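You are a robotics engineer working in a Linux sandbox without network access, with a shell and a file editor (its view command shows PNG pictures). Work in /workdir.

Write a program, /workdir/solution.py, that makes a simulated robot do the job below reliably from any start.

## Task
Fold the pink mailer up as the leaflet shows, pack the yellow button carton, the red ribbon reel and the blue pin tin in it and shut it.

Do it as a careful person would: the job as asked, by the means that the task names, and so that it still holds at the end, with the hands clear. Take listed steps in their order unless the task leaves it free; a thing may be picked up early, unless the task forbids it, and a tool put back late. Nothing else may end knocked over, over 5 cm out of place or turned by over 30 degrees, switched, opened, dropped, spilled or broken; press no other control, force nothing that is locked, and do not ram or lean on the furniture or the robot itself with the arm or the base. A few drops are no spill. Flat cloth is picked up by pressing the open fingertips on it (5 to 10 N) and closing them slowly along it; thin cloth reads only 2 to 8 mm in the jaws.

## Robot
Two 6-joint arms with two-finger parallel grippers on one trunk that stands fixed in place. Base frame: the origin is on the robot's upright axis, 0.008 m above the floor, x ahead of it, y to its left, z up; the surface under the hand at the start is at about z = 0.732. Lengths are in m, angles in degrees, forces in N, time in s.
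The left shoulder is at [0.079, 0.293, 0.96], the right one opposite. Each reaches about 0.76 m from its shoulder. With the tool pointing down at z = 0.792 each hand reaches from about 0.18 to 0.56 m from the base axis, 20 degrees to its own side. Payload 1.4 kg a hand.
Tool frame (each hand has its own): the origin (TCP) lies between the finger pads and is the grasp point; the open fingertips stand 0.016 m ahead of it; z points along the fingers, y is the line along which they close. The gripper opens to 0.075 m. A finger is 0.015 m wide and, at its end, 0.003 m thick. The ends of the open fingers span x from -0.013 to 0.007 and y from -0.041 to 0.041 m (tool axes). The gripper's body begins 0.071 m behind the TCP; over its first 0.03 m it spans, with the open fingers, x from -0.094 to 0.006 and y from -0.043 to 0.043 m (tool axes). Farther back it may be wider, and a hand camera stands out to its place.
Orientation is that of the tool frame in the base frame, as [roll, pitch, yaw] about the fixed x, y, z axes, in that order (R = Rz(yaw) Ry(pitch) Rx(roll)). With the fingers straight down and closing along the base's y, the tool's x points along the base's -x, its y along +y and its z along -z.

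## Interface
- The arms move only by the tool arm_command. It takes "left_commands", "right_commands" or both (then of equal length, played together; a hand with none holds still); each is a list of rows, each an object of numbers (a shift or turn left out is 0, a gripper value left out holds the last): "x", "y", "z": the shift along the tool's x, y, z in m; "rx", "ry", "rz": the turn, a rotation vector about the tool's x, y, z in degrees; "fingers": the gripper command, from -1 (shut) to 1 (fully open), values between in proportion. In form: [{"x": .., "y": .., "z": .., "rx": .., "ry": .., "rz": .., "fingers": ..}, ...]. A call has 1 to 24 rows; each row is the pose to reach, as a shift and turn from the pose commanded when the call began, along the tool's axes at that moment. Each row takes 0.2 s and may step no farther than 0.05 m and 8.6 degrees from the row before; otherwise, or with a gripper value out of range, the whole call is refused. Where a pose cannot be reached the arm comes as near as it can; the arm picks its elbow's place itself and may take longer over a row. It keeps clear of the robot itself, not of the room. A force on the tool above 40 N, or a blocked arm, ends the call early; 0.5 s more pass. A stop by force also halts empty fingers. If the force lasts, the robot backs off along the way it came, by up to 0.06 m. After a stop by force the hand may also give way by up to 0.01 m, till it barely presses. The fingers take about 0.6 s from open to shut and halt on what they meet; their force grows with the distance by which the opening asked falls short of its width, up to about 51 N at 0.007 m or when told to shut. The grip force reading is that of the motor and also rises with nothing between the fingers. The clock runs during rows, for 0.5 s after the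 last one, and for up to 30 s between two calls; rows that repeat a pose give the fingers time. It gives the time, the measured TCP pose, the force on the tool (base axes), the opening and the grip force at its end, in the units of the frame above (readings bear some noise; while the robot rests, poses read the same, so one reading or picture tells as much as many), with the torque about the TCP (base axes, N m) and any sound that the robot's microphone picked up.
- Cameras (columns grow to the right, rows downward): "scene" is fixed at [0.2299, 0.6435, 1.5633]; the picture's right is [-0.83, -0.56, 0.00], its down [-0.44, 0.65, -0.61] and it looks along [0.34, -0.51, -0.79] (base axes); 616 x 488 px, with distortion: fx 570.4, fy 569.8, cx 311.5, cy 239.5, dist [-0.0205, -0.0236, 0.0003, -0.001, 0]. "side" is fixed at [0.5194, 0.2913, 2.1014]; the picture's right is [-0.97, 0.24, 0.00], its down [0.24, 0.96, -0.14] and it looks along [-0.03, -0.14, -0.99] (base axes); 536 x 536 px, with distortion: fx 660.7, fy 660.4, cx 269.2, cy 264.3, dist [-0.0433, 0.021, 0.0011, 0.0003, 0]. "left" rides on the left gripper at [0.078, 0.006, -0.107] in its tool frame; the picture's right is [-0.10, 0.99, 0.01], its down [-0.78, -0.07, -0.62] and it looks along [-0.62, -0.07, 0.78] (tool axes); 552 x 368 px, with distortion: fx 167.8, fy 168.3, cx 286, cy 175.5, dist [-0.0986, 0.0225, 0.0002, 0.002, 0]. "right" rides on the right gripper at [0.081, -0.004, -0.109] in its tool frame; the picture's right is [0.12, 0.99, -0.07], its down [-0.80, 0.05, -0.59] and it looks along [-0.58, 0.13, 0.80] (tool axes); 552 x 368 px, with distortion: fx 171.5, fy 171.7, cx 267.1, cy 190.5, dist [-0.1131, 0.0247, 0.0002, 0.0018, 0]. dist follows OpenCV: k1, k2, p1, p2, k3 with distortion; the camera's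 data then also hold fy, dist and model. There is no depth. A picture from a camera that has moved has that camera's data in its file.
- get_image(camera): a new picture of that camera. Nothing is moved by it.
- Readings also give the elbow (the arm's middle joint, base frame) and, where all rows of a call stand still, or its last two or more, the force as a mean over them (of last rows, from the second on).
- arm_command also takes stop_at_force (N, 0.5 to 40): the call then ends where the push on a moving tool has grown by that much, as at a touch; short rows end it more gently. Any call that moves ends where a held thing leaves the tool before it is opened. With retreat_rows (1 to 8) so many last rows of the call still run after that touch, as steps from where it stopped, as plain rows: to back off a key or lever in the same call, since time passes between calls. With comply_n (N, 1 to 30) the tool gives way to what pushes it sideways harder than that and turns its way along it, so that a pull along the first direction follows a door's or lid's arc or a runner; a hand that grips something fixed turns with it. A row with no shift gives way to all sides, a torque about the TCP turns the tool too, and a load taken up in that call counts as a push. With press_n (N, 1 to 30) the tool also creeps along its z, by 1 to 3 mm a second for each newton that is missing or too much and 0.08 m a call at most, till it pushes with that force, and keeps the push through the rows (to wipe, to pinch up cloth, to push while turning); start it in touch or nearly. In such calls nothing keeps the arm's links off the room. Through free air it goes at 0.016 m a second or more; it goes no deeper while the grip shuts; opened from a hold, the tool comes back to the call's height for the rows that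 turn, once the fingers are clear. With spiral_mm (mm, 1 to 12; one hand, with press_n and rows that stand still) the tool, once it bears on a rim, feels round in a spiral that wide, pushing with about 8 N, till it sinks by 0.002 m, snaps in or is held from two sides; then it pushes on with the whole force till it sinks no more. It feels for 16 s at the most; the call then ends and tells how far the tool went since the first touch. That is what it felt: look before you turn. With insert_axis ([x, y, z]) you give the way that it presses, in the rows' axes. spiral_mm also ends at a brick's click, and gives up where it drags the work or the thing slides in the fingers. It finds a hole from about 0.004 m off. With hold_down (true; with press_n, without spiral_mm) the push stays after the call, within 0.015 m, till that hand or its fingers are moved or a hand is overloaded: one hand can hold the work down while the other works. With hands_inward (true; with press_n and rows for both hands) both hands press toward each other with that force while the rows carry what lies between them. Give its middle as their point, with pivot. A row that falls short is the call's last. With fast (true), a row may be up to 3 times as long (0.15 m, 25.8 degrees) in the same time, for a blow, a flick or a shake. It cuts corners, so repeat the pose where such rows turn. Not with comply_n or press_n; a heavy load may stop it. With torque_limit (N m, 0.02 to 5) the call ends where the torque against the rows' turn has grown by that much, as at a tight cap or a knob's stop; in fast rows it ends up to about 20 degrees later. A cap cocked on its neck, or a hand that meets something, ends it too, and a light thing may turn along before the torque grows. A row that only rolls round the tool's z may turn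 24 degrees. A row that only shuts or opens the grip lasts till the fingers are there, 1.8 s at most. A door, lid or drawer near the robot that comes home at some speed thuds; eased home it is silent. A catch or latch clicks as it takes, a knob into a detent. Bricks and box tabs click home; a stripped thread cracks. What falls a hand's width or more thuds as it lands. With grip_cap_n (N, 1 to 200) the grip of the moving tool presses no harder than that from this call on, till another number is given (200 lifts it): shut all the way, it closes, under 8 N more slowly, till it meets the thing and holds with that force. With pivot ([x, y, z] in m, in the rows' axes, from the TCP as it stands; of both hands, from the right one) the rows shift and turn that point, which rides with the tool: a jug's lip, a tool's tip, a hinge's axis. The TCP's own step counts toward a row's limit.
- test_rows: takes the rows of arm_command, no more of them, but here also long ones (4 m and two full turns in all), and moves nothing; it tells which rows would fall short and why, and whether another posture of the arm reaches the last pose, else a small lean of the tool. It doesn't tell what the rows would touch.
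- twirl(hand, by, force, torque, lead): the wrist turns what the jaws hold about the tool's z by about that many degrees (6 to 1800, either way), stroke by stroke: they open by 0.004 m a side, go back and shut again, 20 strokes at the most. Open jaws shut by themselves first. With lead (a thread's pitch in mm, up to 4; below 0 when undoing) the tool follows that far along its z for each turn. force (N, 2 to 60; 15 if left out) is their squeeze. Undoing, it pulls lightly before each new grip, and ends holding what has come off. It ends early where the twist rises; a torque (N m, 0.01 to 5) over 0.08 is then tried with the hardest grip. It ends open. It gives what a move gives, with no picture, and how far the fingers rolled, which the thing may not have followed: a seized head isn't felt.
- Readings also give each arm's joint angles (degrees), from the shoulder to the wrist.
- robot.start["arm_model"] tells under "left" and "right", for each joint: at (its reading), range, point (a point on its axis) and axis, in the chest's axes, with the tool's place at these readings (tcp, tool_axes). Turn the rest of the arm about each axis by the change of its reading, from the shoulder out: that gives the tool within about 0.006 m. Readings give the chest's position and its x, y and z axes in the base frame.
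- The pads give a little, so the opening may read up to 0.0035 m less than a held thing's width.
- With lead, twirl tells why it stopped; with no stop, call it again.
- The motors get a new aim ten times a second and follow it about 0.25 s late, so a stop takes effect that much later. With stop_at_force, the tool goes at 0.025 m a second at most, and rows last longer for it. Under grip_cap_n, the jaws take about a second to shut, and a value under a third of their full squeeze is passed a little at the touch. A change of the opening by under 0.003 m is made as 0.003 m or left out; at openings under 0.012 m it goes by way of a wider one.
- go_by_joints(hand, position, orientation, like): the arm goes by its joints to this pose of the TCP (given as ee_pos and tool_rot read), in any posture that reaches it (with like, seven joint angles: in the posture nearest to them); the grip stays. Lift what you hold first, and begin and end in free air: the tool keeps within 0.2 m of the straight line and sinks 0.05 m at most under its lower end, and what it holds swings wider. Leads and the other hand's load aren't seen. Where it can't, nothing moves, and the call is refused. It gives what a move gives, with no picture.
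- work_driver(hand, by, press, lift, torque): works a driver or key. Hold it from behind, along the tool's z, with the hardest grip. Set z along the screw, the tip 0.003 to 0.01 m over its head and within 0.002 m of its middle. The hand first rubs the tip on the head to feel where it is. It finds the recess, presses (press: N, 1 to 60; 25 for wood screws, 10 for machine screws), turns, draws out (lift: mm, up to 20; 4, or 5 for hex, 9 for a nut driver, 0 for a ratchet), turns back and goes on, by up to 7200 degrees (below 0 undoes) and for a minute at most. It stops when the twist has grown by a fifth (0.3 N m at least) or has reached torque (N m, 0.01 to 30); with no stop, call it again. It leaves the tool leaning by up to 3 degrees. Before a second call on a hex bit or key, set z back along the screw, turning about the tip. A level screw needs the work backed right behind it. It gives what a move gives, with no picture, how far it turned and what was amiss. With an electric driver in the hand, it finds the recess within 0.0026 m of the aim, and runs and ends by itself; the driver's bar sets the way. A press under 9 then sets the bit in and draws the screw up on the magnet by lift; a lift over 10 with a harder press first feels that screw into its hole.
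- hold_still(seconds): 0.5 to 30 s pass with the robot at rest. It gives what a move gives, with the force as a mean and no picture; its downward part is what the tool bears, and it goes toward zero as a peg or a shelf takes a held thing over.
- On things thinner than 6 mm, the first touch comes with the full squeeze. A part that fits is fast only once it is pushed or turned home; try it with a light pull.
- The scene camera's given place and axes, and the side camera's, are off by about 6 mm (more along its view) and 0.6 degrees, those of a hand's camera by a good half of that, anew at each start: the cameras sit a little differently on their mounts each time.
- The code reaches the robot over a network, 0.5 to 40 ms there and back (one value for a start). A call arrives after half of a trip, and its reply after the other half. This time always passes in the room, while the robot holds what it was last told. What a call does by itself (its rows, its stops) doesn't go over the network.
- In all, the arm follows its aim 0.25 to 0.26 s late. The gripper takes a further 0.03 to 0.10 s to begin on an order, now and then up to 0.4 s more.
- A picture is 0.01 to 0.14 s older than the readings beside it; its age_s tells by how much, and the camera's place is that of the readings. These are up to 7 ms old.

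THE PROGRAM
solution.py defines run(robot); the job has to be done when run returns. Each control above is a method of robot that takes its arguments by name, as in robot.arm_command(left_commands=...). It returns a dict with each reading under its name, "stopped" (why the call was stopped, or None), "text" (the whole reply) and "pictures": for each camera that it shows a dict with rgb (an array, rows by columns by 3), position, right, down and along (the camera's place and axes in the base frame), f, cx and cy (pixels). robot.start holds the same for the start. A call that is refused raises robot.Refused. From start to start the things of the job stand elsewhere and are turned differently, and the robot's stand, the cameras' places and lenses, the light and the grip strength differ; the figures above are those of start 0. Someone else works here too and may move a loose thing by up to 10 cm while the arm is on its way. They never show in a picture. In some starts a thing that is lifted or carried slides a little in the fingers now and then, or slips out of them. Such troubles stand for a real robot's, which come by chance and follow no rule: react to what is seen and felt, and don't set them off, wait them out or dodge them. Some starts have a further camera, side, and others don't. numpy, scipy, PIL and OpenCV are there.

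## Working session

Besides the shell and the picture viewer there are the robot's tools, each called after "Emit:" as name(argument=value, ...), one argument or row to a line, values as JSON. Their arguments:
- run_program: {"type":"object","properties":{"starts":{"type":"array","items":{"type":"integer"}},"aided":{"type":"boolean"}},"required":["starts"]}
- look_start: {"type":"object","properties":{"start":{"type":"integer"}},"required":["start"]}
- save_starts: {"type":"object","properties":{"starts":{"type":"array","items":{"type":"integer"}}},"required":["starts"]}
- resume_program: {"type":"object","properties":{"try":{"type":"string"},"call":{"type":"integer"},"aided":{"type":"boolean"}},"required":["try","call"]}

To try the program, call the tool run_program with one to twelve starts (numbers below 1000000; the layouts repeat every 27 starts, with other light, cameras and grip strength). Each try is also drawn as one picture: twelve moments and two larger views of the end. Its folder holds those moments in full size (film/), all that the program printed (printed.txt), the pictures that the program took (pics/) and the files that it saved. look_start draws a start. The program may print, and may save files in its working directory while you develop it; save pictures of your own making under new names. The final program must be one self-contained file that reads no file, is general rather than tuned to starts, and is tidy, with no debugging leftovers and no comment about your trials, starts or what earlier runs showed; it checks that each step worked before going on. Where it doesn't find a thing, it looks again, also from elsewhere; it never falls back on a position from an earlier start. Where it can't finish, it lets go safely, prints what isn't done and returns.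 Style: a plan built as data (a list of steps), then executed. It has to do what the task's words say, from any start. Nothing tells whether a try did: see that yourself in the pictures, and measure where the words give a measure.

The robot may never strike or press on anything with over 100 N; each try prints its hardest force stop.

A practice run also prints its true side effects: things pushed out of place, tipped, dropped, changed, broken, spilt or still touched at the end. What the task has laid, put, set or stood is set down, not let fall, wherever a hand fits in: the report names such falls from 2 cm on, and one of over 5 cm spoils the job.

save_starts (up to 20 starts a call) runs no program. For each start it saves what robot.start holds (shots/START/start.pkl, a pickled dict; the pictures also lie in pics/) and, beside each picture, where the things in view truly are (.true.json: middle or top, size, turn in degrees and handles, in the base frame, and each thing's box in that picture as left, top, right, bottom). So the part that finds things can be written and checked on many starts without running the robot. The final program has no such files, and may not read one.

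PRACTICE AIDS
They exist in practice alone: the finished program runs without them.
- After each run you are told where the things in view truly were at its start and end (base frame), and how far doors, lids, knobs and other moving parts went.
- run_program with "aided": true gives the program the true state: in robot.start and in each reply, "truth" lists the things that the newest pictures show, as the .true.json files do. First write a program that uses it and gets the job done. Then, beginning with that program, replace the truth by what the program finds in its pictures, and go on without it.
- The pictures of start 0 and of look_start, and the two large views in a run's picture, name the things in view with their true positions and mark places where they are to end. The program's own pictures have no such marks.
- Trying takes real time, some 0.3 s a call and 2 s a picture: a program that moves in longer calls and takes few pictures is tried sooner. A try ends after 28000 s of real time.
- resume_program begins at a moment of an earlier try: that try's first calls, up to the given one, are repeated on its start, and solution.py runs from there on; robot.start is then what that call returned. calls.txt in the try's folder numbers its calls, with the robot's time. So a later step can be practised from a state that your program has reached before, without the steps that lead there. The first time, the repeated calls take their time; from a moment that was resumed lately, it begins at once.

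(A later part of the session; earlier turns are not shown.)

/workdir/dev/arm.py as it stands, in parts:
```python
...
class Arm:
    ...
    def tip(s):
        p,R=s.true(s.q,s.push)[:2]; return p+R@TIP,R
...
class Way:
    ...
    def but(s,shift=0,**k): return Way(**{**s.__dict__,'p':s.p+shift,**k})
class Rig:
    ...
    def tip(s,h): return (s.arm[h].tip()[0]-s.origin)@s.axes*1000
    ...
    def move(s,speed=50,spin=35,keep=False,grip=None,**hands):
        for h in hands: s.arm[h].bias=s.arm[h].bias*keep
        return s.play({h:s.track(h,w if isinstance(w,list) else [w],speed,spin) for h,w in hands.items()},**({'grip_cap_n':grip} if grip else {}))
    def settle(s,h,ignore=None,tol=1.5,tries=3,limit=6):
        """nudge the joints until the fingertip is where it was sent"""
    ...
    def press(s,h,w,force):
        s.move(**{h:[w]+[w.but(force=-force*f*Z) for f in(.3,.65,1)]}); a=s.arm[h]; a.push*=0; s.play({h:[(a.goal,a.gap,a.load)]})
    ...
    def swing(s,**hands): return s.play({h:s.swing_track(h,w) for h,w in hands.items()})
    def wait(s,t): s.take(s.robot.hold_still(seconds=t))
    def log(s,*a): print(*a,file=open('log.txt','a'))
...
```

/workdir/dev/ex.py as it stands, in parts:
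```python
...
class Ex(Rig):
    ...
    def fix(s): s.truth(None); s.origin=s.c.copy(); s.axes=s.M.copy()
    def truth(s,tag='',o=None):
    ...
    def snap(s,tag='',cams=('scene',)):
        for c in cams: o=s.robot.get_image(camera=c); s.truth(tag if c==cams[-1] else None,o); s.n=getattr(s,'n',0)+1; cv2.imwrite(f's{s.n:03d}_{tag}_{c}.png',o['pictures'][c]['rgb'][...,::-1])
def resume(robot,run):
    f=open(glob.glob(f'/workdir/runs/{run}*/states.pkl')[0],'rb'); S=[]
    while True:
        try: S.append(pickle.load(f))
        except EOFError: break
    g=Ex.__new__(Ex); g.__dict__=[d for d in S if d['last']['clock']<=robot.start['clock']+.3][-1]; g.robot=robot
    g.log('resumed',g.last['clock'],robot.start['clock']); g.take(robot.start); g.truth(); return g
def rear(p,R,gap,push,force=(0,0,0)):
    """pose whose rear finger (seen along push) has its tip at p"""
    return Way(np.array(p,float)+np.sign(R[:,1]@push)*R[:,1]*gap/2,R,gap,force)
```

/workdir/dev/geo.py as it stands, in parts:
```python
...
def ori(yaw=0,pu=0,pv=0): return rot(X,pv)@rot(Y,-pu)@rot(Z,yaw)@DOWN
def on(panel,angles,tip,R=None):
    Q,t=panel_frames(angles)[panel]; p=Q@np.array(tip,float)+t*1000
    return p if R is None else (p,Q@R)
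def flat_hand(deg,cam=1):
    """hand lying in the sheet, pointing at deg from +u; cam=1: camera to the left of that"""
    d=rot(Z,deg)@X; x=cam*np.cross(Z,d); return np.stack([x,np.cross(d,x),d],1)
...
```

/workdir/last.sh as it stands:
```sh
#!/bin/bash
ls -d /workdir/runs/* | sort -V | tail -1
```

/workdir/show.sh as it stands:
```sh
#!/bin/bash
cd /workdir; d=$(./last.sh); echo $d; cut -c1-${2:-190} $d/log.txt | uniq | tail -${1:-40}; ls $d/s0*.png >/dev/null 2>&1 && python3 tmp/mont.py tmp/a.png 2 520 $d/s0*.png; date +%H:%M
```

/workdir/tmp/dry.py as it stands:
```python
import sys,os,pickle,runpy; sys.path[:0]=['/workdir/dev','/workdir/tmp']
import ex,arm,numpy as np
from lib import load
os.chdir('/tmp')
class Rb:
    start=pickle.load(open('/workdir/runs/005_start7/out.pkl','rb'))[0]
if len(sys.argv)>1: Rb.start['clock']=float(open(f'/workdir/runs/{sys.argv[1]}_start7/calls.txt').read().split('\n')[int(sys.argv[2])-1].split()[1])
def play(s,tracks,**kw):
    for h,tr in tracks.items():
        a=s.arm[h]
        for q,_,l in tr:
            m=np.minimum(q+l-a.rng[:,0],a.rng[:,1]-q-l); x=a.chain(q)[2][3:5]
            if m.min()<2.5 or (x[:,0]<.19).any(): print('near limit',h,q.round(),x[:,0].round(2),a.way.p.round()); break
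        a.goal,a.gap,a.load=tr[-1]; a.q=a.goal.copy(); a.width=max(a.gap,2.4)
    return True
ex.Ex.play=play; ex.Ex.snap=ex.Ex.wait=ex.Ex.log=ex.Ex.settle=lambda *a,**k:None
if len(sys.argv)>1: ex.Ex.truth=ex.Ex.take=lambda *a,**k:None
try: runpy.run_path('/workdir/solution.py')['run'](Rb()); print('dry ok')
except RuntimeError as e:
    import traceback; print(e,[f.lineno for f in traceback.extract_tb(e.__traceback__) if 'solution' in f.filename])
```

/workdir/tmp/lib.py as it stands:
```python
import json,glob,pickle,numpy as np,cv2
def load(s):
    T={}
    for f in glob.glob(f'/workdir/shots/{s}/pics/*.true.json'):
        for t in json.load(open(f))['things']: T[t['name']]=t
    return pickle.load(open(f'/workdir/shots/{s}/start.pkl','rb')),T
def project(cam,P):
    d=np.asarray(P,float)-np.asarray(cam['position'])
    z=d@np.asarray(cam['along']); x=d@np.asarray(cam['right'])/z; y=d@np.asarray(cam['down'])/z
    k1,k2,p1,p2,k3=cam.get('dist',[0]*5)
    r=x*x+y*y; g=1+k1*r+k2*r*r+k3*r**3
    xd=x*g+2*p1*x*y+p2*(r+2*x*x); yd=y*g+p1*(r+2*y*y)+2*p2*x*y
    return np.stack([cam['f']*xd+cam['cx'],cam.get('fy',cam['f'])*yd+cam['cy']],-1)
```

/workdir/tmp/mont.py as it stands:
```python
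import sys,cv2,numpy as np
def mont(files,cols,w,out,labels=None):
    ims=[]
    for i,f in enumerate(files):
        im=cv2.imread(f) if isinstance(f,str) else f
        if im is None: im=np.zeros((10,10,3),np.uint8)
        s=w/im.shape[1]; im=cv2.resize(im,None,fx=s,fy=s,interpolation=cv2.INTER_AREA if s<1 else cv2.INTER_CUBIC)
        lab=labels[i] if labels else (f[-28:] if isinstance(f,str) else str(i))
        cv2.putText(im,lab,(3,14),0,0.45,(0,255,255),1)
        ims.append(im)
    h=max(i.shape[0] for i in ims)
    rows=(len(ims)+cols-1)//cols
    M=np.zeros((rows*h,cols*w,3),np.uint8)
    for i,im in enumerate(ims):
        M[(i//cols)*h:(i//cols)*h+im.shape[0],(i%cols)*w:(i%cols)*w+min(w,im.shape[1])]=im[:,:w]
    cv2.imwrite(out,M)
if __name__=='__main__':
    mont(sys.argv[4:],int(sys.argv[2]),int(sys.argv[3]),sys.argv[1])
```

Emit:
resume_program(
  try="031_start7",
  call=16,
  aided=true,
)

```text
start 7: the program ran to its end; ended at 61 s after 19 calls; force stops 0; side effects: notions mailer right dust is still touched; picture: runs/039_start7/film.png
truly, at the start (base frame, m): pink mailer middle [0.348, 0.094, 0.741], turned -79.0 degrees; yellow button carton middle [0.457, -0.227, 0.757], turned 136.0 degrees; pink mailer inside top [0.352, 0.095, 0.742], turned -79.0 degrees; red ribbon reel middle [0.307, -0.225, 0.758], turned 7.0 degrees; blue pin tin middle [0.376, -0.238, 0.756], turned 52.0 degrees; pink mailer front wall middle [0.259, 0.077, 0.741], turned to 0.0 degrees (shut 90.0, open 0.0); pink mailer right front ear middle [0.283, -0.037, 0.741], turned to -0.0 degrees (shut 90.0, open 0.0); notions board middle [0.373, -0.232, 0.744], turned -87.0 degrees; pink mailer right outer wall middle [0.372, -0.028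, 0.741], turned to -0.0 degrees (shut 90.0, open 0.0); pink mailer right wall top middle [0.379, -0.063, 0.741], turned to 0.0 degrees (shut 90.0, open 0.0); pink mailer right inner wall middle [0.385, -0.096, 0.741], turned to 0.0 degrees (shut 90.0, open 0.0); pink mailer left front ear middle [0.237, 0.191, 0.741], turned to -0.0 degrees (shut 90.0, open 0.0); pink mailer back wall middle [0.437, 0.112, 0.741], turned to -0.0 degrees (shut 90.0, open 0.0); pink mailer left outer wall middle [0.323, 0.217, 0.741], turned to -0.0 degrees (shut 90.0, open 0.0); pink mailer right back ear middle [0.458, -0.002, 0.741], turned to 0.0 degrees (shut 90.0, open 0.0); pink mailer left wall top middle [0.316, 0.251, 0.741], turned to 0.0 degrees (shut 90.0, open 0.0)
truly, at the end (base frame, m): pink mailer middle [0.289, 0.144, 0.741], turned -122.0 degrees; yellow button carton middle [0.457, -0.227, 0.757], turned 136.0 degrees; pink mailer inside top [0.293, 0.142, 0.743], turned -122.0 degrees; red ribbon reel middle [0.307, -0.225, 0.758], turned 7.0 degrees; blue pin tin middle [0.376, -0.238, 0.756], turned 52.0 degrees; pink mailer right lid wing middle [0.354, -0.021, 0.829], turned to 1.4 degrees (shut 90.0, open 0.0); pink mailer lid middle [0.41, 0.068, 0.828], turned to 0.4 degrees (shut 90.0, open 0.0); pink mailer left front ear middle [0.276, 0.29, 0.741], turned to 0.2 degrees (shut 90.0, open 0.0); pink mailer right back ear middle [0.289, 0.011, 0.771], turned to 28.4 degrees (shut 90.0, open 0.0); pink mailer back wall middle [0.358, 0.101, 0.764], turned to 45.8 degrees (shut 90.0, open 0.0); pink mailer left wall top middle [0.374, 0.279, 0.741], turned to 0.4 degrees (shut 90.0, open 0.0); pink mailer left outer wall middle [0.356, 0.25, 0.741], turned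 to 0.2 degrees (shut 90.0, open 0.0); pink mailer left inner wall middle [0.393, 0.308, 0.742], turned to -0.0 degrees (shut 90.0, open 0.0); pink mailer tuck flap middle [0.46, 0.037, 0.889], turned to -0.0 degrees (shut 90.0, open 0.0); pink mailer left back ear middle [0.419, 0.2, 0.763], turned to 0.1 degrees (shut 90.0, open 0.0); pink mailer right outer wall middle [0.222, 0.039, 0.741], turned to -0.0 degrees (shut 90.0, open 0.0)
truly, parts that move: pink mailer front wall turns from 90 (shut) to 0 (open) degrees: 0 at the start, 0 to 0.4 on the way, 0.4 at the end; pink mailer right front ear turns from 90 (shut) to 0 (open) degrees: -0 at the start, -0 to -0 on the way, 0 at the end; pink mailer right outer wall turns from 90 (shut) to 0 (open) degrees: -0 at the start, -0.7 to -0 on the way, -0 at the end; pink mailer right wall top turns from 90 (shut) to 0 (open) degrees: 0 at the start, 0 to 0.7 on the way, 0.7 at the end; pink mailer right inner wall turns from 90 (shut) to 0 (open) degrees: 0 at the start, 0 to 0 on the way, 0 at the end; pink mailer left front ear turns from 90 (shut) to 0 (open) degrees: -0 at the start, -0 to 0.2 on the way, 0.2 at the end; pink mailer back wall turns from 90 (shut) to 0 (open) degrees: -0 at the start, -0 to 95.8 on the way, 45.8 at the end; pink mailer left outer wall turns from 90 (shut) to 0 (open) degrees: -0 at the start, -0 to 0.2 on the way, 0.2 at the end
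```

```bash
cd /workdir && ./show.sh
```

```text
/workdir/runs/039_start7
resumed 23.6 23.6
 @24 c 1,-0,0 3,0 bearR=28 | r 87,-137,19 e-3,-5,-4 F1,-1,0 g50
hold @30 c 0,0,0 3,0  | l -29,-6,-1 e-4,4,-2 F-3,-0,20 g0
pinch @35 c 0,0,0 3,0 bearR=44 | r 105,-107,18 e3,-0,1 F-3,1,1 g2
rolled @39 c 0,0,0 3,0 back=61 bearR=18 | r 70,-116,42 e-1,-3,-1 F5,-2,-2 g3
out @45 c 0,0,0 3,0 back=28 bearR=29 | r 95,-156,64 e1,0,2 F-1,-0,-2 g20
in @48 c 0,1,0 4,0 back=25 | r 109,-88,17 e2,-8,-2 F-3,-4,2 g0
50 @50 c 0,1,0 5,0 back=47 | r 98,-81,31 e2,-5,-5 F6,-5,-4 g0
70 @51 c 0,1,0 5,0 back=65 | r 85,-81,40 e4,-7,-6 F7,-4,-5 g0
90 @52 c 0,1,0 5,0 back=92 | r 65,-80,44 e1,-6,-7 F7,-2,-4 g0
105 @53 c 0,1,0 5,0 back=95 | r 62,-80,43 e11,-6,-8 F10,-2,-3 g0
118 @54 c -4,0,0 2,0 lid=2 wingR=-7 | r 54,-84,42 e14,-10,-6 F10,-3,-2 g0
130 @55 c -4,0,0 2,0 wingR=2 | r 53,-87,35 e23,-13,-7 F12,-2,0 g0
130 @55 c -4,0,0 2,0  | r 53,-87,35 e23,-13,-7 F12,-2,0 g0
left @61 c -85,53,0 -32,0 back=46 | l -48,201,60 e2,1,0 F-1,-2,-1 g0
11:27
```

View /workdir/tmp/a.png

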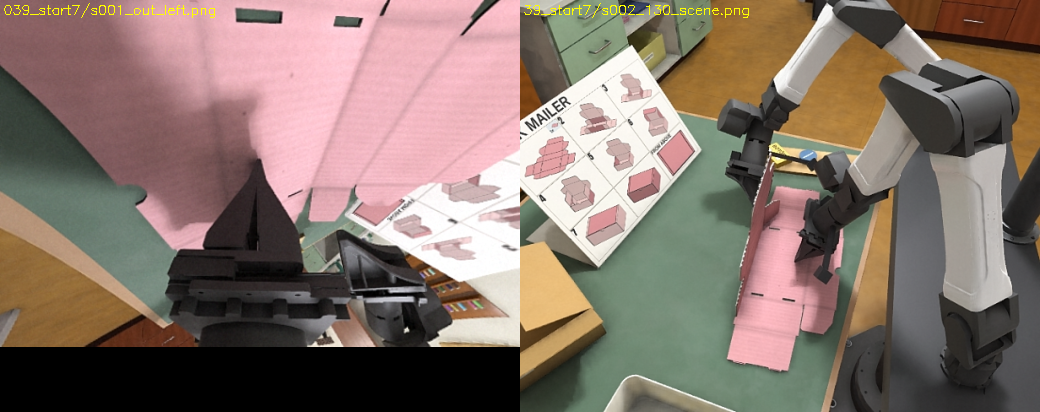

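```bash
cd /workdir && cat > solution.py <<'E'
import sys; sys.path[:0]=['/workdir/dev']
from ex import *
def run(robot):
    g=resume(robot,'031'); g.fix()
    L=Way((-15,-55,1),ori(0,10,25))
    P=lambda u,w,lean=25,gap=30,f=(0,0,0):rear((u,55,w),ori(-90,lean,0),gap,X,f)
    g.swing(right=L.but(40*Z),left=P(-135,50)); g.press('right',L,20); g.truth('hold'); g.fix()
    def A(th,r,lean=25,gap=30,f=0,fr=0):
        p,N=on('front',dict(front=th),(-59-r,55,-2),np.eye(3)); return P(p[0],p[2],lean,gap,N[:,2]*f+N[:,0]*fr)
    for k in range(3):
        g.move(left=[P(-135,15),P(-132,-6),P(-121,-6,f=X*3)]); g.truth('butt')
        g.move(20,left=[A(10,61,f=1,fr=3),A(20,60,f=1.5,fr=3)]); g.truth('20')
        if g.ang.get('front',0)>8: break
        g.move(left=P(-135,30))
    else: return
    for th,r,lean,gap,fr in((40,60,25,30,2),(60,59,25,30,1),(75,56,25,60,0),(90,50,25,75,0),(105,48,20,75,0),(120,48,15,75,0),(135,48,10,75,0),(150,48,5,75,0),(160,48,5,75,0)):
        g.move(30,left=A(th,r,lean,gap,th/22,fr)); g.truth(str(th))
        if abs(g.yaw)>12: return
    g.settle('left'); g.wait(4); g.snap('b',('right',))
    g.move(left=[A(130,48,10,75),A(100,48,20,75),A(70,55,25,75)]); g.snap('c',('right',))
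E
python3 tmp/dry.py 031 11
```

```text
near limit left [ 57.   8. 142.  19. 111. -32.] [0.2 0.2] [-121.   55.   56.]
near limit left [ 58.  10. 144.  16. 112. -33.] [0.2 0.2] [-107.   55.    0.]
near limit left [ 57.  13. 144.  11. 111. -34.] [0.2 0.2] [-121.   55.   36.]
near limit left [ 58.  14. 145.  11. 112. -33.] [0.2 0.2] [-107.   55.    0.]
near limit left [ 57.  13. 144.  11. 111. -34.] [0.2 0.2] [-121.   55.   36.]
near limit left [ 58.  14. 145.  11. 112. -33.] [0.2 0.2] [-107.   55.    0.]
near limit left [ 57.  13. 144.  11. 111. -34.] [0.2 0.2] [-121.   55.   36.]
dry ok
```

Emit:
resume_program(
  try="031_start7",
  call=11,
  aided=true,
)

```text
start 7: the program ran to its end; ended at 33 s after 12 calls; force stops 0; side effects: notions mailer is still touched; picture: runs/040_start7/film.png
truly, at the start (base frame, m): pink mailer middle [0.348, 0.094, 0.741], turned -79.0 degrees; yellow button carton middle [0.457, -0.227, 0.757], turned 136.0 degrees; pink mailer inside top [0.352, 0.095, 0.742], turned -79.0 degrees; red ribbon reel middle [0.307, -0.225, 0.758], turned 7.0 degrees; blue pin tin middle [0.376, -0.238, 0.756], turned 52.0 degrees; pink mailer front wall middle [0.259, 0.077, 0.741], turned to 0.0 degrees (shut 90.0, open 0.0); pink mailer right front ear middle [0.283, -0.037, 0.741], turned to -0.0 degrees (shut 90.0, open 0.0); notions board middle [0.373, -0.232, 0.744], turned -87.0 degrees; pink mailer right outer wall middle [0.372, -0.028, 0.741], turned to -0.0 degrees (shut 90.0, open 0.0); pink mailer right wall top middle [0.379, -0.063, 0.741], turned to 0.0 degrees (shut 90.0, open 0.0); pink mailer right inner wall middle [0.385, -0.096, 0.741], turned to 0.0 degrees (shut 90.0, open 0.0); pink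 mailer left front ear middle [0.237, 0.191, 0.741], turned to -0.0 degrees (shut 90.0, open 0.0); pink mailer back wall middle [0.437, 0.112, 0.741], turned to -0.0 degrees (shut 90.0, open 0.0); pink mailer left outer wall middle [0.323, 0.217, 0.741], turned to -0.0 degrees (shut 90.0, open 0.0); pink mailer right back ear middle [0.458, -0.002, 0.741], turned to 0.0 degrees (shut 90.0, open 0.0); pink mailer left wall top middle [0.316, 0.251, 0.741], turned to 0.0 degrees (shut 90.0, open 0.0)
truly, at the end (base frame, m): pink mailer middle [0.378, 0.096, 0.741], turned -88.0 degrees; yellow button carton middle [0.457, -0.227, 0.757], turned 136.0 degrees; pink mailer inside top [0.382, 0.096, 0.742], turned -88.0 degrees; red ribbon reel middle [0.307, -0.225, 0.758], turned 7.0 degrees; blue pin tin middle [0.376, -0.238, 0.756], turned 52.0 degrees; pink mailer right outer wall middle [0.383, -0.029, 0.741], turned to 0.0 degrees (shut 90.0, open 0.0); pink mailer left front ear middle [0.283, 0.208, 0.741], turned to 0.0 degrees (shut 90.0, open 0.0); pink mailer front wall middle [0.287, 0.092, 0.741], turned to 0.0 degrees (shut 90.0, open 0.0); pink mailer right front ear middle [0.293, -0.024, 0.741], turned to 0.0 degrees (shut 90.0, open 0.0); pink mailer right wall top middle [0.384, -0.064, 0.741], turned to 0.1 degrees (shut 90.0, open 0.0); pink mailer right back ear middle [0.472, -0.016, 0.741], turned to 0.0 degrees (shut 90.0, open 0.0); pink mailer back wall middle [0.468, 0.1, 0.741], turned to -0.0 degrees (shut 90.0, open 0.0); pink mailer right inner wall middle [0.386, -0.098, 0.741], turned to -0.0 degrees (shut 90.0, open 0.0); pink mailer left outer wall middle [0.372, 0.221, 0.741], turned to 0.0 degrees (shut 90.0, open 0.0); pink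 mailer left wall top middle [0.371, 0.256, 0.741], turned to 0.1 degrees (shut 90.0, open 0.0); pink mailer left inner wall middle [0.369, 0.29, 0.741], turned to -0.0 degrees (shut 90.0, open 0.0)
truly, parts that move: pink mailer front wall turns from 90 (shut) to 0 (open) degrees: 0 at the start, 0 to 0 on the way, 0 at the end; pink mailer right front ear turns from 90 (shut) to 0 (open) degrees: -0 at the start, -0 to -0 on the way, 0 at the end; pink mailer right outer wall turns from 90 (shut) to 0 (open) degrees: -0 at the start, -0 to -0 on the way, 0 at the end; pink mailer right wall top turns from 90 (shut) to 0 (open) degrees: 0 at the start, 0 to 0.1 on the way, 0.1 at the end; pink mailer right inner wall turns from 90 (shut) to 0 (open) degrees: 0 at the start, 0 to 0 on the way, -0 at the end; pink mailer left front ear turns from 90 (shut) to 0 (open) degrees: -0 at the start, -0 to -0 on the way, 0 at the end; pink mailer back wall turns from 90 (shut) to 0 (open) degrees: -0 at the start, -0 to -0 on the way, -0 at the end; pink mailer left outer wall turns from 90 (shut) to 0 (open) degrees: -0 at the start, -0 to -0 on the way, 0 at the end
```

```bash
cd /workdir && ./show.sh
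```

```text
/workdir/runs/040_start7
resumed 12.0 12.0
 @12 c 2,2,0 2,0  | l 3,126,31 e3,1,1 F-0,0,-1 g0 r 2,-123,31 e2,2,1 F0,-1,-2 g0
hold @17 c 0,0,0 2,0  | r -19,-59,-2 e-4,-4,-3 F-2,-2,20 g0
butt @20 c 0,0,0 2,0  | l -117,55,4 e-10,-0,3 F-14,1,18 g30
20 @22 c 0,0,0 2,0  | l -91,43,30 e11,-12,5 F-0,-1,-1 g30
butt @24 c 0,0,0 2,0  | l -115,57,4 e-7,2,4 F-13,1,19 g30
20 @26 c 0,0,0 2,0  | l -91,43,31 e12,-12,6 F-0,-1,-3 g30
butt @30 c 0,0,0 2,0  | l -116,56,4 e-8,1,4 F-14,1,18 g30
20 @32 c 1,-0,0 2,0  | l -91,43,29 e12,-12,5 F-0,-1,-2 g30
11:28
```

```bash
cd /workdir && python3 - <<'E'
s=open('solution.py').read()
s=s.replace("""        g.move(left=[P(-135,15),P(-132,-6),P(-121,-6,f=X*3)]); g.truth('butt')
        g.move(20,left=[A(10,61,f=1,fr=3),A(20,60,f=1.5,fr=3)]); g.truth('20')""","""        g.move(left=[P(-135,15),P(-130,5)]); g.settle('left'); g.move(keep=True,left=P(-128,-4)); g.truth('down')
        w=-4+g.tip('left')[2]-g.arm['left'].way.p[2]-1-k
        for u,f in((-124,1),(-120,2),(-116,3)): g.move(20,keep=True,left=P(u,w,f=X*f)); g.truth('butt')
        g.move(20,keep=True,left=[A(10,58,f=1,fr=3),A(20,58,f=1.5,fr=3)]); g.truth('20')""")
open('solution.py','w').write(s)
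E
```

```text
(no output)
```

Emit:
resume_program(
  try="031_start7",
  call=11,
  aided=true,
)

```text
start 7: the program ran to its end; ended at 47 s after 33 calls; force stops 0; side effects: notions mailer is still touched; picture: runs/041_start7/film.png
truly, at the start (base frame, m): pink mailer middle [0.348, 0.094, 0.741], turned -79.0 degrees; yellow button carton middle [0.457, -0.227, 0.757], turned 136.0 degrees; pink mailer inside top [0.352, 0.095, 0.742], turned -79.0 degrees; red ribbon reel middle [0.307, -0.225, 0.758], turned 7.0 degrees; blue pin tin middle [0.376, -0.238, 0.756], turned 52.0 degrees; pink mailer front wall middle [0.259, 0.077, 0.741], turned to 0.0 degrees (shut 90.0, open 0.0); pink mailer right front ear middle [0.283, -0.037, 0.741], turned to -0.0 degrees (shut 90.0, open 0.0); notions board middle [0.373, -0.232, 0.744], turned -87.0 degrees; pink mailer right outer wall middle [0.372, -0.028, 0.741], turned to -0.0 degrees (shut 90.0, open 0.0); pink mailer right wall top middle [0.379, -0.063, 0.741], turned to 0.0 degrees (shut 90.0, open 0.0); pink mailer right inner wall middle [0.385, -0.096, 0.741], turned to 0.0 degrees (shut 90.0, open 0.0); pink mailer left front ear middle [0.237, 0.191, 0.741], turned to -0.0 degrees (shut 90.0, open 0.0); pink mailer back wall middle [0.437, 0.112, 0.741], turned to -0.0 degrees (shut 90.0, open 0.0); pink mailer left outer wall middle [0.323, 0.217, 0.741], turned to -0.0 degrees (shut 90.0, open 0.0); pink mailer right back ear middle [0.458, -0.002, 0.741], turned to 0.0 degrees (shut 90.0, open 0.0); pink mailer left wall top middle [0.316, 0.251, 0.741], turned to 0.0 degrees (shut 90.0, open 0.0)
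truly, at the end (base frame, m): pink mailer middle [0.379, 0.095, 0.741], turned -88.0 degrees; yellow button carton middle [0.457, -0.227, 0.757], turned 136.0 degrees; pink mailer inside top [0.383, 0.096, 0.742], turned -88.0 degrees; red ribbon reel middle [0.307, -0.225, 0.758], turned 7.0 degrees; blue pin tin middle [0.376, -0.238, 0.756], turned 52.0 degrees; pink mailer right outer wall middle [0.383, -0.03, 0.741], turned to 0.0 degrees (shut 90.0, open 0.0); pink mailer front wall middle [0.289, 0.092, 0.741], turned to 0.0 degrees (shut 90.0, open 0.0); pink mailer left front ear middle [0.286, 0.209, 0.741], turned to 0.0 degrees (shut 90.0, open 0.0); pink mailer right front ear middle [0.293, -0.024, 0.741], turned to 0.0 degrees (shut 90.0, open 0.0); pink mailer right wall top middle [0.384, -0.064, 0.741], turned to 0.1 degrees (shut 90.0, open 0.0); pink mailer right back ear middle [0.472, -0.018, 0.741], turned to 0.0 degrees (shut 90.0, open 0.0); pink mailer back wall middle [0.469, 0.098, 0.741], turned to -0.0 degrees (shut 90.0, open 0.0); pink mailer right inner wall middle [0.385, -0.099, 0.741], turned to -0.0 degrees (shut 90.0, open 0.0); pink mailer left outer wall middle [0.375, 0.22, 0.741], turned to 0.0 degrees (shut 90.0, open 0.0); pink mailer left wall top middle [0.374, 0.255, 0.741], turned to 0.1 degrees (shut 90.0, open 0.0); pink mailer left inner wall middle [0.372, 0.289, 0.741], turned to -0.0 degrees (shut 90.0, open 0.0)
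truly, parts that move: pink mailer front wall turns from 90 (shut) to 0 (open) degrees: 0 at the start, 0 to 0 on the way, 0 at the end; pink mailer right front ear turns from 90 (shut) to 0 (open) degrees: -0 at the start, -0 to -0 on the way, 0 at the end; pink mailer right outer wall turns from 90 (shut) to 0 (open) degrees: -0 at the start, -0 to -0 on the way, 0 at the end; pink mailer right wall top turns from 90 (shut) to 0 (open) degrees: 0 at the start, 0 to 0.1 on the way, 0.1 at the end; pink mailer right inner wall turns from 90 (shut) to 0 (open) degrees: 0 at the start, 0 to 0 on the way, -0 at the end; pink mailer left front ear turns from 90 (shut) to 0 (open) degrees: -0 at the start, -0 to -0 on the way, 0 at the end; pink mailer back wall turns from 90 (shut) to 0 (open) degrees: -0 at the start, -0 to -0 on the way, -0 at the end; pink mailer left outer wall turns from 90 (shut) to 0 (open) degrees: -0 at the start, -0 to -0 on the way, 0 at the end
```

```bash
cd /workdir && ./show.sh
```

```text
/workdir/runs/041_start7
resumed 12.0 12.0
 @12 c 2,2,0 2,0  | l 3,126,31 e3,1,1 F-0,0,-1 g0 r 2,-123,31 e2,2,1 F0,-1,-2 g0
hold @17 c 0,0,0 2,0  | r -19,-59,-2 e-4,-4,-3 F-2,-1,22 g0
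down @22 c 0,0,0 2,0  | l -112,52,4 e2,-3,2 F-4,-0,6 g30
butt @23 c 0,0,0 2,0  | l -112,52,4 e-1,-3,1 F-6,0,6 g30
butt @24 c 0,0,0 2,0  | l -111,52,4 e-5,-3,1 F-8,1,11 g30
butt @24 c 0,0,0 2,0  | l -110,52,4 e-8,-3,1 F-13,-1,17 g30
20 @26 c 2,-1,0 2,0  | l -87,41,31 e14,-14,7 F-1,-1,-1 g30
down @32 c 2,-1,0 2,0  | l -114,57,5 e1,2,2 F-5,-1,8 g30
butt @33 c 2,-1,0 2,0  | l -113,58,4 e-3,3,2 F-7,2,8 g30
butt @33 c 2,-1,0 2,0  | l -113,58,4 e-7,3,2 F-9,2,11 g30
butt @34 c 2,-1,0 2,0  | l -112,58,4 e-10,3,1 F-13,0,16 g30
20 @36 c 2,-1,0 2,0  | l -88,43,30 e13,-12,6 F0,-0,-2 g30
down @41 c 2,-1,0 2,0  | l -115,55,5 e-1,0,2 F-7,-1,17 g30
butt @42 c 2,-1,0 2,0  | l -115,56,4 e-4,1,3 F-9,2,13 g30
butt @43 c 2,-1,0 2,0  | l -114,56,4 e-8,1,2 F-12,2,17 g30
butt @44 c 2,-1,0 2,0  | l -114,56,4 e-11,1,2 F-15,-0,20 g30
20 @46 c 2,-1,0 2,0  | l -88,44,30 e12,-11,6 F-1,-0,-2 g30
11:30
```

```bash
cd /workdir && cat > solution.py <<'E'
import sys; sys.path[:0]=['/workdir/dev']
from ex import *
def run(robot):
    g=resume(robot,'031'); g.fix()
    L=Way((-15,-55,1),ori(0,10,25))
    P=lambda u,w,lean=25,gap=30,f=(0,0,0):rear((u,55,w),ori(-90,lean,0),gap,X,f)
    g.swing(right=L.but(40*Z),left=P(-135,50)); g.press('right',L,20); g.truth('hold'); g.fix()
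    def st(lean,gap):
        g.truth(None); a=g.arm['left']; p=g.tip('left')-a.way.p+rp; F=a.force@g.axes
        return f"{p[0]:.0f},{p[2]:.0f} F{F[0]:.0f},{F[2]:.0f} a{g.ang['front']:.0f};"
    for lean,gap,u1 in((25,30,-105),(25,30,-92),(12,40,-100),(32,30,-100)):
        g.fix(); g.move(left=[P(-135,25,lean,gap),P(-127,8,lean,gap),P(-126,-5,lean,gap)]); s=''
        for w in(-5,0,4,8,12,16,20,25,30,35):
            rp=np.array([u1,55,w]); g.move(20,left=P(u1,w,lean,gap)); s+=st(lean,gap)
        g.log(lean,u1,s)
        if g.ang['front']>15: break
E
python3 tmp/dry.py 031 11 | tail -1
```

```text
dry ok
```

Emit:
resume_program(
  try="031_start7",
  call=11,
  aided=true,
)

```text
start 7: the program crashed; ended at 59 s after 38 calls; force stops 1, the hardest at 46 N; side effects: notions mailer is still touched; picture: runs/042_start7/film.png
truly, at the start (base frame, m): pink mailer middle [0.348, 0.094, 0.741], turned -79.0 degrees; yellow button carton middle [0.457, -0.227, 0.757], turned 136.0 degrees; pink mailer inside top [0.352, 0.095, 0.742], turned -79.0 degrees; red ribbon reel middle [0.307, -0.225, 0.758], turned 7.0 degrees; blue pin tin middle [0.376, -0.238, 0.756], turned 52.0 degrees; pink mailer front wall middle [0.259, 0.077, 0.741], turned to 0.0 degrees (shut 90.0, open 0.0); pink mailer right front ear middle [0.283, -0.037, 0.741], turned to -0.0 degrees (shut 90.0, open 0.0); notions board middle [0.373, -0.232, 0.744], turned -87.0 degrees; pink mailer right outer wall middle [0.372, -0.028, 0.741], turned to -0.0 degrees (shut 90.0, open 0.0); pink mailer right wall top middle [0.379, -0.063, 0.741], turned to 0.0 degrees (shut 90.0, open 0.0); pink mailer right inner wall middle [0.385, -0.096, 0.741], turned to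 0.0 degrees (shut 90.0, open 0.0); pink mailer left front ear middle [0.237, 0.191, 0.741], turned to -0.0 degrees (shut 90.0, open 0.0); pink mailer back wall middle [0.437, 0.112, 0.741], turned to -0.0 degrees (shut 90.0, open 0.0); pink mailer left outer wall middle [0.323, 0.217, 0.741], turned to -0.0 degrees (shut 90.0, open 0.0); pink mailer right back ear middle [0.458, -0.002, 0.741], turned to 0.0 degrees (shut 90.0, open 0.0); pink mailer left wall top middle [0.316, 0.251, 0.741], turned to 0.0 degrees (shut 90.0, open 0.0)
truly, at the end (base frame, m): pink mailer middle [0.381, 0.094, 0.741], turned -89.0 degrees; yellow button carton middle [0.457, -0.227, 0.757], turned 136.0 degrees; pink mailer inside top [0.385, 0.094, 0.742], turned -89.0 degrees; red ribbon reel middle [0.307, -0.225, 0.758], turned 7.0 degrees; blue pin tin middle [0.376, -0.238, 0.756], turned 52.0 degrees; pink mailer front wall middle [0.291, 0.093, 0.741], turned to 0.6 degrees (shut 90.0, open 0.0); pink mailer right outer wall middle [0.382, -0.031, 0.741], turned to 0.0 degrees (shut 90.0, open 0.0); pink mailer left front ear middle [0.291, 0.21, 0.741], turned to 0.0 degrees (shut 90.0, open 0.0); pink mailer right front ear middle [0.293, -0.023, 0.741], turned to 0.0 degrees (shut 90.0, open 0.0); pink mailer right wall top middle [0.383, -0.066, 0.741], turned to 0.1 degrees (shut 90.0, open 0.0); pink mailer right back ear middle [0.471, -0.021, 0.741], turned to 0.0 degrees (shut 90.0, open 0.0); pink mailer back wall middle [0.472, 0.095, 0.741], turned to -0.0 degrees (shut 90.0, open 0.0); pink mailer right inner wall middle [0.383, -0.1, 0.741], turned to -0.0 degrees (shut 90.0, open 0.0); pink mailer left outer wall middle [0.38, 0.219, 0.741], turned to 0.0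 degrees (shut 90.0, open 0.0); pink mailer left wall top middle [0.38, 0.254, 0.741], turned to 0.1 degrees (shut 90.0, open 0.0); pink mailer left inner wall middle [0.379, 0.288, 0.741], turned to -0.0 degrees (shut 90.0, open 0.0)
truly, parts that move: pink mailer front wall turns from 90 (shut) to 0 (open) degrees: 0 at the start, 0 to 3.1 on the way, 0.6 at the end; pink mailer right front ear turns from 90 (shut) to 0 (open) degrees: -0 at the start, -0 to -0 on the way, 0 at the end; pink mailer right outer wall turns from 90 (shut) to 0 (open) degrees: -0 at the start, -0 to -0 on the way, 0 at the end; pink mailer right wall top turns from 90 (shut) to 0 (open) degrees: 0 at the start, 0 to 0.1 on the way, 0.1 at the end; pink mailer right inner wall turns from 90 (shut) to 0 (open) degrees: 0 at the start, 0 to 0 on the way, -0 at the end; pink mailer left front ear turns from 90 (shut) to 0 (open) degrees: -0 at the start, -0 to -0 on the way, 0 at the end; pink mailer back wall turns from 90 (shut) to 0 (open) degrees: -0 at the start, -0 to -0 on the way, -0 at the end; pink mailer left outer wall turns from 90 (shut) to 0 (open) degrees: -0 at the start, -0 to -0 on the way, 0 at the end
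Traceback (most recent call last):
  File "solution.py", line 14, in run
    rp=np.array([u1,55,w]); g.move(20,left=P(u1,w,lean,gap)); s+=st(lean,gap)
                            ~~~~~~^^^^^^^^^^^^^^^^^^^^^^^^^^
  File "/workdir/dev/arm.py", line 109, in move
    return s.play({h:s.track(h,w if isinstance(w,list) else [w],speed,spin) for h,w in hands.items()},**({'grip_cap_n':grip} if grip else {}))
           ~~~~~~^^^^^^^^^^^^^^^^^^^^^^^^^^^^^^^^^^^^^^^^^^^^^^^^^^^^^^^^^^^^^^^^^^^^^^^^^^^^^^^^^^^^^^^^^^^^^^^^^^^^^^^^^^^^^^^^^^^^^^^^^^^^^
  File "/workdir/dev/ex.py", line 25, in play
    if (not r and 'stop_at_force' not in kw) or any('out of reach' in k for k in s.last): s.truth('ABORT'); raise RuntimeError('abort')
                                                                                                            ^^^^^^^^^^^^^^^^^^^^^^^^^^^
RuntimeError: abort
```

```bash
cd /workdir && ./show.sh 40 300
```

```text
/workdir/runs/042_start7
resumed 12.0 12.0
 @12 c 2,2,0 2,0  | l 3,126,31 e3,1,1 F-0,0,-1 g0 r 2,-123,31 e2,2,1 F0,-1,-2 g0
hold @17 c 0,0,0 2,0  | r -20,-59,-3 e-5,-4,-4 F-2,-2,21 g0
25 -105 -125,-3 F-14,25 a0;-118,-2 F-2,-2 a0;-118,-2 F-3,-2 a0;-112,5 F-1,-2 a0;-110,9 F-1,-2 a0;-109,13 F-1,-2 a0;-109,17 F-0,-3 a0;-109,23 F-0,-3 a0;-109,27 F-0,-3 a0;-108,33 F-0,-3 a0;
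25 -92 -124,-4 F-17,27 a0;-116,-3 F-4,1 a0;-114,-3 F-5,-1 a0;-114,-3 F-3,-2 a0;-101,9 F-1,-2 a0;-99,13 F-1,-2 a0;-96,18 F-0,-2 a0;-95,23 F-0,-2 a0;-96,28 F-0,-2 a0;-96,32 F-1,-3 a0;
12 -100 -123,-5 F-7,9 a0;-119,-4 F-3,-2 a0;-118,-1 F-3,-3 a3;-114,5 F0,-2 a1;-108,10 F-0,-2 a1;-105,14 F0,-3 a1;-105,18 F-1,-3 a1;-103,24 F-1,-2 a1;-103,29 F0,-2 a1;-103,34 F-0,-2 a1;
EXTRA {'stopped in row 7 (left hand)': 'the force on the tool passed its limit at 46 N (the readings are from after the stop); the commanded pose is now the measured one'}
STOPPED stopped in row 7 (left hand): the force on the tool passed its limit at 46 N (the readings are from after the stop); the commanded pose is now the measured one
ABORT @59 c 0,0,0 1,0  | l -114,52,5 e0,0,0 F-1,-1,5 g30
11:32
```

```bash
cd /workdir && cat > solution.py <<'E'
import sys; sys.path[:0]=['/workdir/dev']
from ex import *
def run(robot):
    g=resume(robot,'031'); g.fix()
    L=Way((-10,50,1),ori(0,0,-15))
    P=lambda v,w,lean=25,gap=30,f=(0,0,0):rear((-90,-v,w),ori(0,0,lean),gap,Y,f)
    g.swing(left=L.but(40*Z),right=P(155,50)); g.press('left',L,20); g.truth('hold'); g.fix()
    for k in range(3):
        g.move(right=[P(152,12),P(150,-6),P(124,-6)])
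        g.move(25,right=[P(124,6),P(122,14),P(119,22),P(115,30),P(110,36)]); g.truth('47')
        g.move(80,right=[P(135,36,30,50),P(152,22,40,50),P(150,6,45,50)]); g.truth('out')
        if g.ang.get('fearR',0)>12 or g.last is robot.start or 'dry' in sys.argv[0]: break
    else: return
    def G(th,lam,eps,gap=0,v=114): return Way(*on('fearR',dict(front=th,fearR=eps),(-98,-v,0),flat_hand(lam)),gap)
    g.move(30,grip=25,right=[P(130,7,45,50),P(116,10,45,40),G(0,85,45,5),G(0,85,45,0)]); g.truth('pinch')
    for a in((20,78,40),(45,68,28),(70,60,10),(90,58,-15)): g.move(50,25,right=G(*a)); g.truth(str(a))
    g.wait(2); g.move(50,25,right=[G(70,58,-5),G(58,58,0,12),G(58,58,0,20).but((-15,-50,30))]); g.snap('out',('left',))
    g.move(left=[L,L.but(90*Z)],right=g.arm['right'].way.but(30*Z))
    L=Way((10,-50,1),ori(0,5,25))
    P=lambda u,w,lean=25,gap=30,f=(0,0,0):rear((u,60,w),ori(-90,lean,0),gap,X,f)
    def A(th,r,lean=25,gap=30,f=0,fr=0):
        p,N=on('front',dict(front=th),(-59-r,55,-2),np.eye(3)); return P(p[0],p[2],lean,gap,N[:,2]*f+N[:,0]*fr)
    g.swing(right=L.but((0,-40,90)),left=P(-125,90,20,60)); g.press('right',L,20); g.truth('hold'); g.fix()
    g.move(left=[P(-120,45,20,60)])
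    for th,r,lean,gap in((70,50,20,60),(90,50,20,60),(105,48,15,60),(120,48,10,40),(135,48,5,0),(150,48,0,0),(160,48,0,0)):
        g.move(30,left=A(th,r,lean,max(gap,60) if th<125 else 75,th/24)); g.truth(str(th))
        if abs(g.yaw)>12: return
    g.settle('left'); g.wait(4); g.snap('b',('right',))
    g.move(left=[A(130,48,10,75),A(100,48,20,75),A(70,55,20,75)]); g.snap('c',('right',))
E
python3 tmp/dry.py 031 11 | tail -4
```

```text
UNREACHABLE right 0.011462138531043253 [ 20.  45. 143. -44.  36. 116.] [16]
```

Emit:
resume_program(
  try="031_start7",
  call=11,
  aided=true,
)

```text
start 7: the program crashed; ended at 45 s after 16 calls; force stops 0; side effects: notions mailer is still touched; notions mailer right front ear is still touched; notions mailer right inner is still touched; picture: runs/043_start7/film.png
truly, at the start (base frame, m): pink mailer middle [0.348, 0.094, 0.741], turned -79.0 degrees; yellow button carton middle [0.457, -0.227, 0.757], turned 136.0 degrees; pink mailer inside top [0.352, 0.095, 0.742], turned -79.0 degrees; red ribbon reel middle [0.307, -0.225, 0.758], turned 7.0 degrees; blue pin tin middle [0.376, -0.238, 0.756], turned 52.0 degrees; pink mailer front wall middle [0.259, 0.077, 0.741], turned to 0.0 degrees (shut 90.0, open 0.0); pink mailer right front ear middle [0.283, -0.037, 0.741], turned to -0.0 degrees (shut 90.0, open 0.0); notions board middle [0.373, -0.232, 0.744], turned -87.0 degrees; pink mailer right outer wall middle [0.372, -0.028, 0.741], turned to -0.0 degrees (shut 90.0, open 0.0); pink mailer right wall top middle [0.379, -0.063, 0.741], turned to 0.0 degrees (shut 90.0, open 0.0); pink mailer right inner wall middle [0.385, -0.096, 0.741], turned to 0.0 degrees (shut 90.0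, open 0.0); pink mailer left front ear middle [0.237, 0.191, 0.741], turned to -0.0 degrees (shut 90.0, open 0.0); pink mailer back wall middle [0.437, 0.112, 0.741], turned to -0.0 degrees (shut 90.0, open 0.0); pink mailer left outer wall middle [0.323, 0.217, 0.741], turned to -0.0 degrees (shut 90.0, open 0.0); pink mailer right back ear middle [0.458, -0.002, 0.741], turned to 0.0 degrees (shut 90.0, open 0.0); pink mailer left wall top middle [0.316, 0.251, 0.741], turned to 0.0 degrees (shut 90.0, open 0.0)
truly, at the end (base frame, m): pink mailer middle [0.376, 0.097, 0.746], turned -89.0 degrees; yellow button carton middle [0.457, -0.227, 0.757], turned 136.0 degrees; pink mailer inside top [0.38, 0.097, 0.748], turned -89.0 degrees; red ribbon reel middle [0.307, -0.225, 0.758], turned 7.0 degrees; blue pin tin middle [0.376, -0.238, 0.756], turned 52.0 degrees; pink mailer right front ear middle [0.309, -0.017, 0.782], turned to 17.5 degrees (shut 90.0, open 0.0); pink mailer left outer wall middle [0.374, 0.221, 0.741], turned to 2.5 degrees (shut 90.0, open 0.0); pink mailer front wall middle [0.301, 0.097, 0.773], turned to 59.2 degrees (shut 90.0, open 0.0); pink mailer right outer wall middle [0.377, -0.028, 0.747], turned to -10.2 degrees (shut 90.0, open 0.0); pink mailer left front ear middle [0.3, 0.213, 0.766], turned to -0.0 degrees (shut 90.0, open 0.0); pink mailer right wall top middle [0.377, -0.063, 0.743], turned to 2.0 degrees (shut 90.0, open 0.0); pink mailer left wall top middle [0.374, 0.256, 0.741], turned to 0.8 degrees (shut 90.0, open 0.0); pink mailer right inner wall middle [0.378, -0.097, 0.742], turned to 3.9 degrees (shut 90.0, open 0.0); pink mailer back wall middle [0.466, 0.097, 0.746], turned to 0.0 degrees (shut 90.0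, open 0.0); pink mailer left back ear middle [0.464, 0.214, 0.741], turned to 2.3 degrees (shut 90.0, open 0.0); pink mailer left inner wall middle [0.374, 0.291, 0.741], turned to -0.0 degrees (shut 90.0, open 0.0)
truly, parts that move: pink mailer front wall turns from 90 (shut) to 0 (open) degrees: 0 at the start, 0 to 59.2 on the way, 59.2 at the end; pink mailer right front ear turns from 90 (shut) to 0 (open) degrees: -0 at the start, -0 to 46.2 on the way, 17.5 at the end; pink mailer right outer wall turns from 90 (shut) to 0 (open) degrees: -0 at the start, -10.2 to -0 on the way, -10.2 at the end; pink mailer right wall top turns from 90 (shut) to 0 (open) degrees: 0 at the start, 0 to 2 on the way, 2 at the end; pink mailer right inner wall turns from 90 (shut) to 0 (open) degrees: 0 at the start, 0 to 3.9 on the way, 3.9 at the end; pink mailer left front ear turns from 90 (shut) to 0 (open) degrees: -0 at the start, -0 to -0 on the way, -0 at the end; pink mailer back wall turns from 90 (shut) to 0 (open) degrees: -0 at the start, -0 to -0 on the way, 0 at the end; pink mailer left outer wall turns from 90 (shut) to 0 (open) degrees: -0 at the start, -0 to 2.5 on the way, 2.5 at the end
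Traceback (most recent call last):
  File "solution.py", line 16, in run
    for a in((20,78,40),(45,68,28),(70,60,10),(90,58,-15)): g.move(50,25,right=G(*a)); g.truth(str(a))
                                                            ~~~~~~^^^^^^^^^^^^^^^^^^^
  File "/workdir/dev/arm.py", line 109, in move
    return s.play({h:s.track(h,w if isinstance(w,list) else [w],speed,spin) for h,w in hands.items()},**({'grip_cap_n':grip} if grip else {}))
                     ~~~~~~~^^^^^^^^^^^^^^^^^^^^^^^^^^^^^^^^^^^^^^^^^^^^^^^
  File "/workdir/dev/arm.py", line 103, in track
    if e>0.01: raise RuntimeError(f'UNREACHABLE {h} {e} {q.round()}')
               ^^^^^^^^^^^^^^^^^^^^^^^^^^^^^^^^^^^^^^^^^^^^^^^^^^^^^^
RuntimeError: UNREACHABLE right 0.019295458591378104 [ 21.  45. 145. -47.  37. 116.]
```

```bash
cd /workdir && ./show.sh 40
```

```text
/workdir/runs/043_start7
resumed 12.0 12.0
 @12 c 2,2,0 2,0  | l 3,126,31 e3,1,1 F-0,0,-1 g0 r 2,-123,31 e2,2,1 F0,-1,-2 g0
hold @16 c 0,0,0 2,0  | l -13,52,-2 e-3,2,-3 F-1,-0,18 g0
47 @21 c 0,0,0 2,0  | r -87,-98,40 e3,-2,-2 F1,-0,-1 g30
out @23 c 0,0,0 2,0  | r -95,-134,21 e-5,-2,-3 F0,-0,1 g50
47 @28 c 0,1,0 2,0 fearR=34 | r -93,-116,35 e-3,-20,-7 F-1,-6,-0 g30
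out @29 c 0,1,0 2,0 fearR=11 | r -95,-137,20 e-5,-5,-3 F0,2,2 g50
47 @34 c 0,1,0 2,0 fearR=46 | r -92,-108,36 e-2,-11,-7 F-0,-2,-2 g30
out @36 c 0,1,0 2,0 fearR=18 | r -94,-136,19 e-4,-3,-5 F-0,1,1 g50
pinch @40 c 0,1,0 2,0 fearR=45 | r -100,-106,18 e-2,1,1 F1,-0,-3 g2
(20, 78, 40) @41 c 0,1,0 2,0 fearR=40 front=11 | r -95,-108,23 e-4,1,-4 F-3,-0,-1 g3
(45, 68, 28) @43 c -1,1,0 1,0 fearR=30 front=37 | r -84,-109,32 e-5,2,-3 F0,-0,-1 g3
(70, 60, 10) @45 c -1,1,5 1,3 bearL=2 fearR=18 front=59 innerR=4 outerL=2 outerR=-10 topR=2 | r -74,-110,45 e-6,3,7 F-0,-5,8 g3
11:34
```

```bash
cd /workdir && python3 - <<'E'
s=open('solution.py').read()
a=s.index("    g.swing(left=L.but(40*Z)"); b=s.index("    def G(")
s=s[:a]+s[b:]
a=s.index("    g.move(30,grip=25"); b=s.index("    g.move(left=[L,L.but(90*Z)]")
s=s[:a]+"""    g.move(50,25,right=[G(60,52,10),G(72,45,-12)]); g.truth('72')
    g.wait(2); g.move(50,25,right=[G(55,48,0),G(45,48,6,12),G(45,48,6,20).but((-25,-45,30))]); g.snap('out',('left',))
"""+s[b:]
s=s.replace("resume(robot,'031'); g.fix()","resume(robot,'043')").replace("P(-125,90,20,60)","P(-128,70,20,60)").replace("P(-120,45,20,60)]","P(-122,28,20,60)]").replace("((70,50,20,60)","((50,54,20,60),(70,50,20,60)")
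open('solution.py','w').write(s)
E
python3 tmp/dry.py 043 15 | tail -4
```

```text
UNREACHABLE right 0.029036284625160204 [ 28.  40. 155. -59.  56. 116.] [8]
```

```bash
cd /workdir && sed -i 's/G(60,52,10),G(72,45,-12)/G(55,52,15),G(62,48,0)/; s/G(55,48,0),G(45,48,6,12),G(45,48,6,20)/G(50,48,6),G(40,48,10,12),G(40,48,10,20)/' solution.py; python3 tmp/dry.py 043 15 | tail -4
```

```text
near limit right [ 24.  41. 165. -78.  56.  95.] [0.2 0.3] [-111. -159.   58.]
near limit right [ 20.  31. 169. -71.  53.  93.] [0.2 0.3] [-111. -159.   88.]
near limit right [ 20.  21. 169. -60.  53.  92.] [0.2 0.3] [ 10. -90.  91.]
dry ok
```

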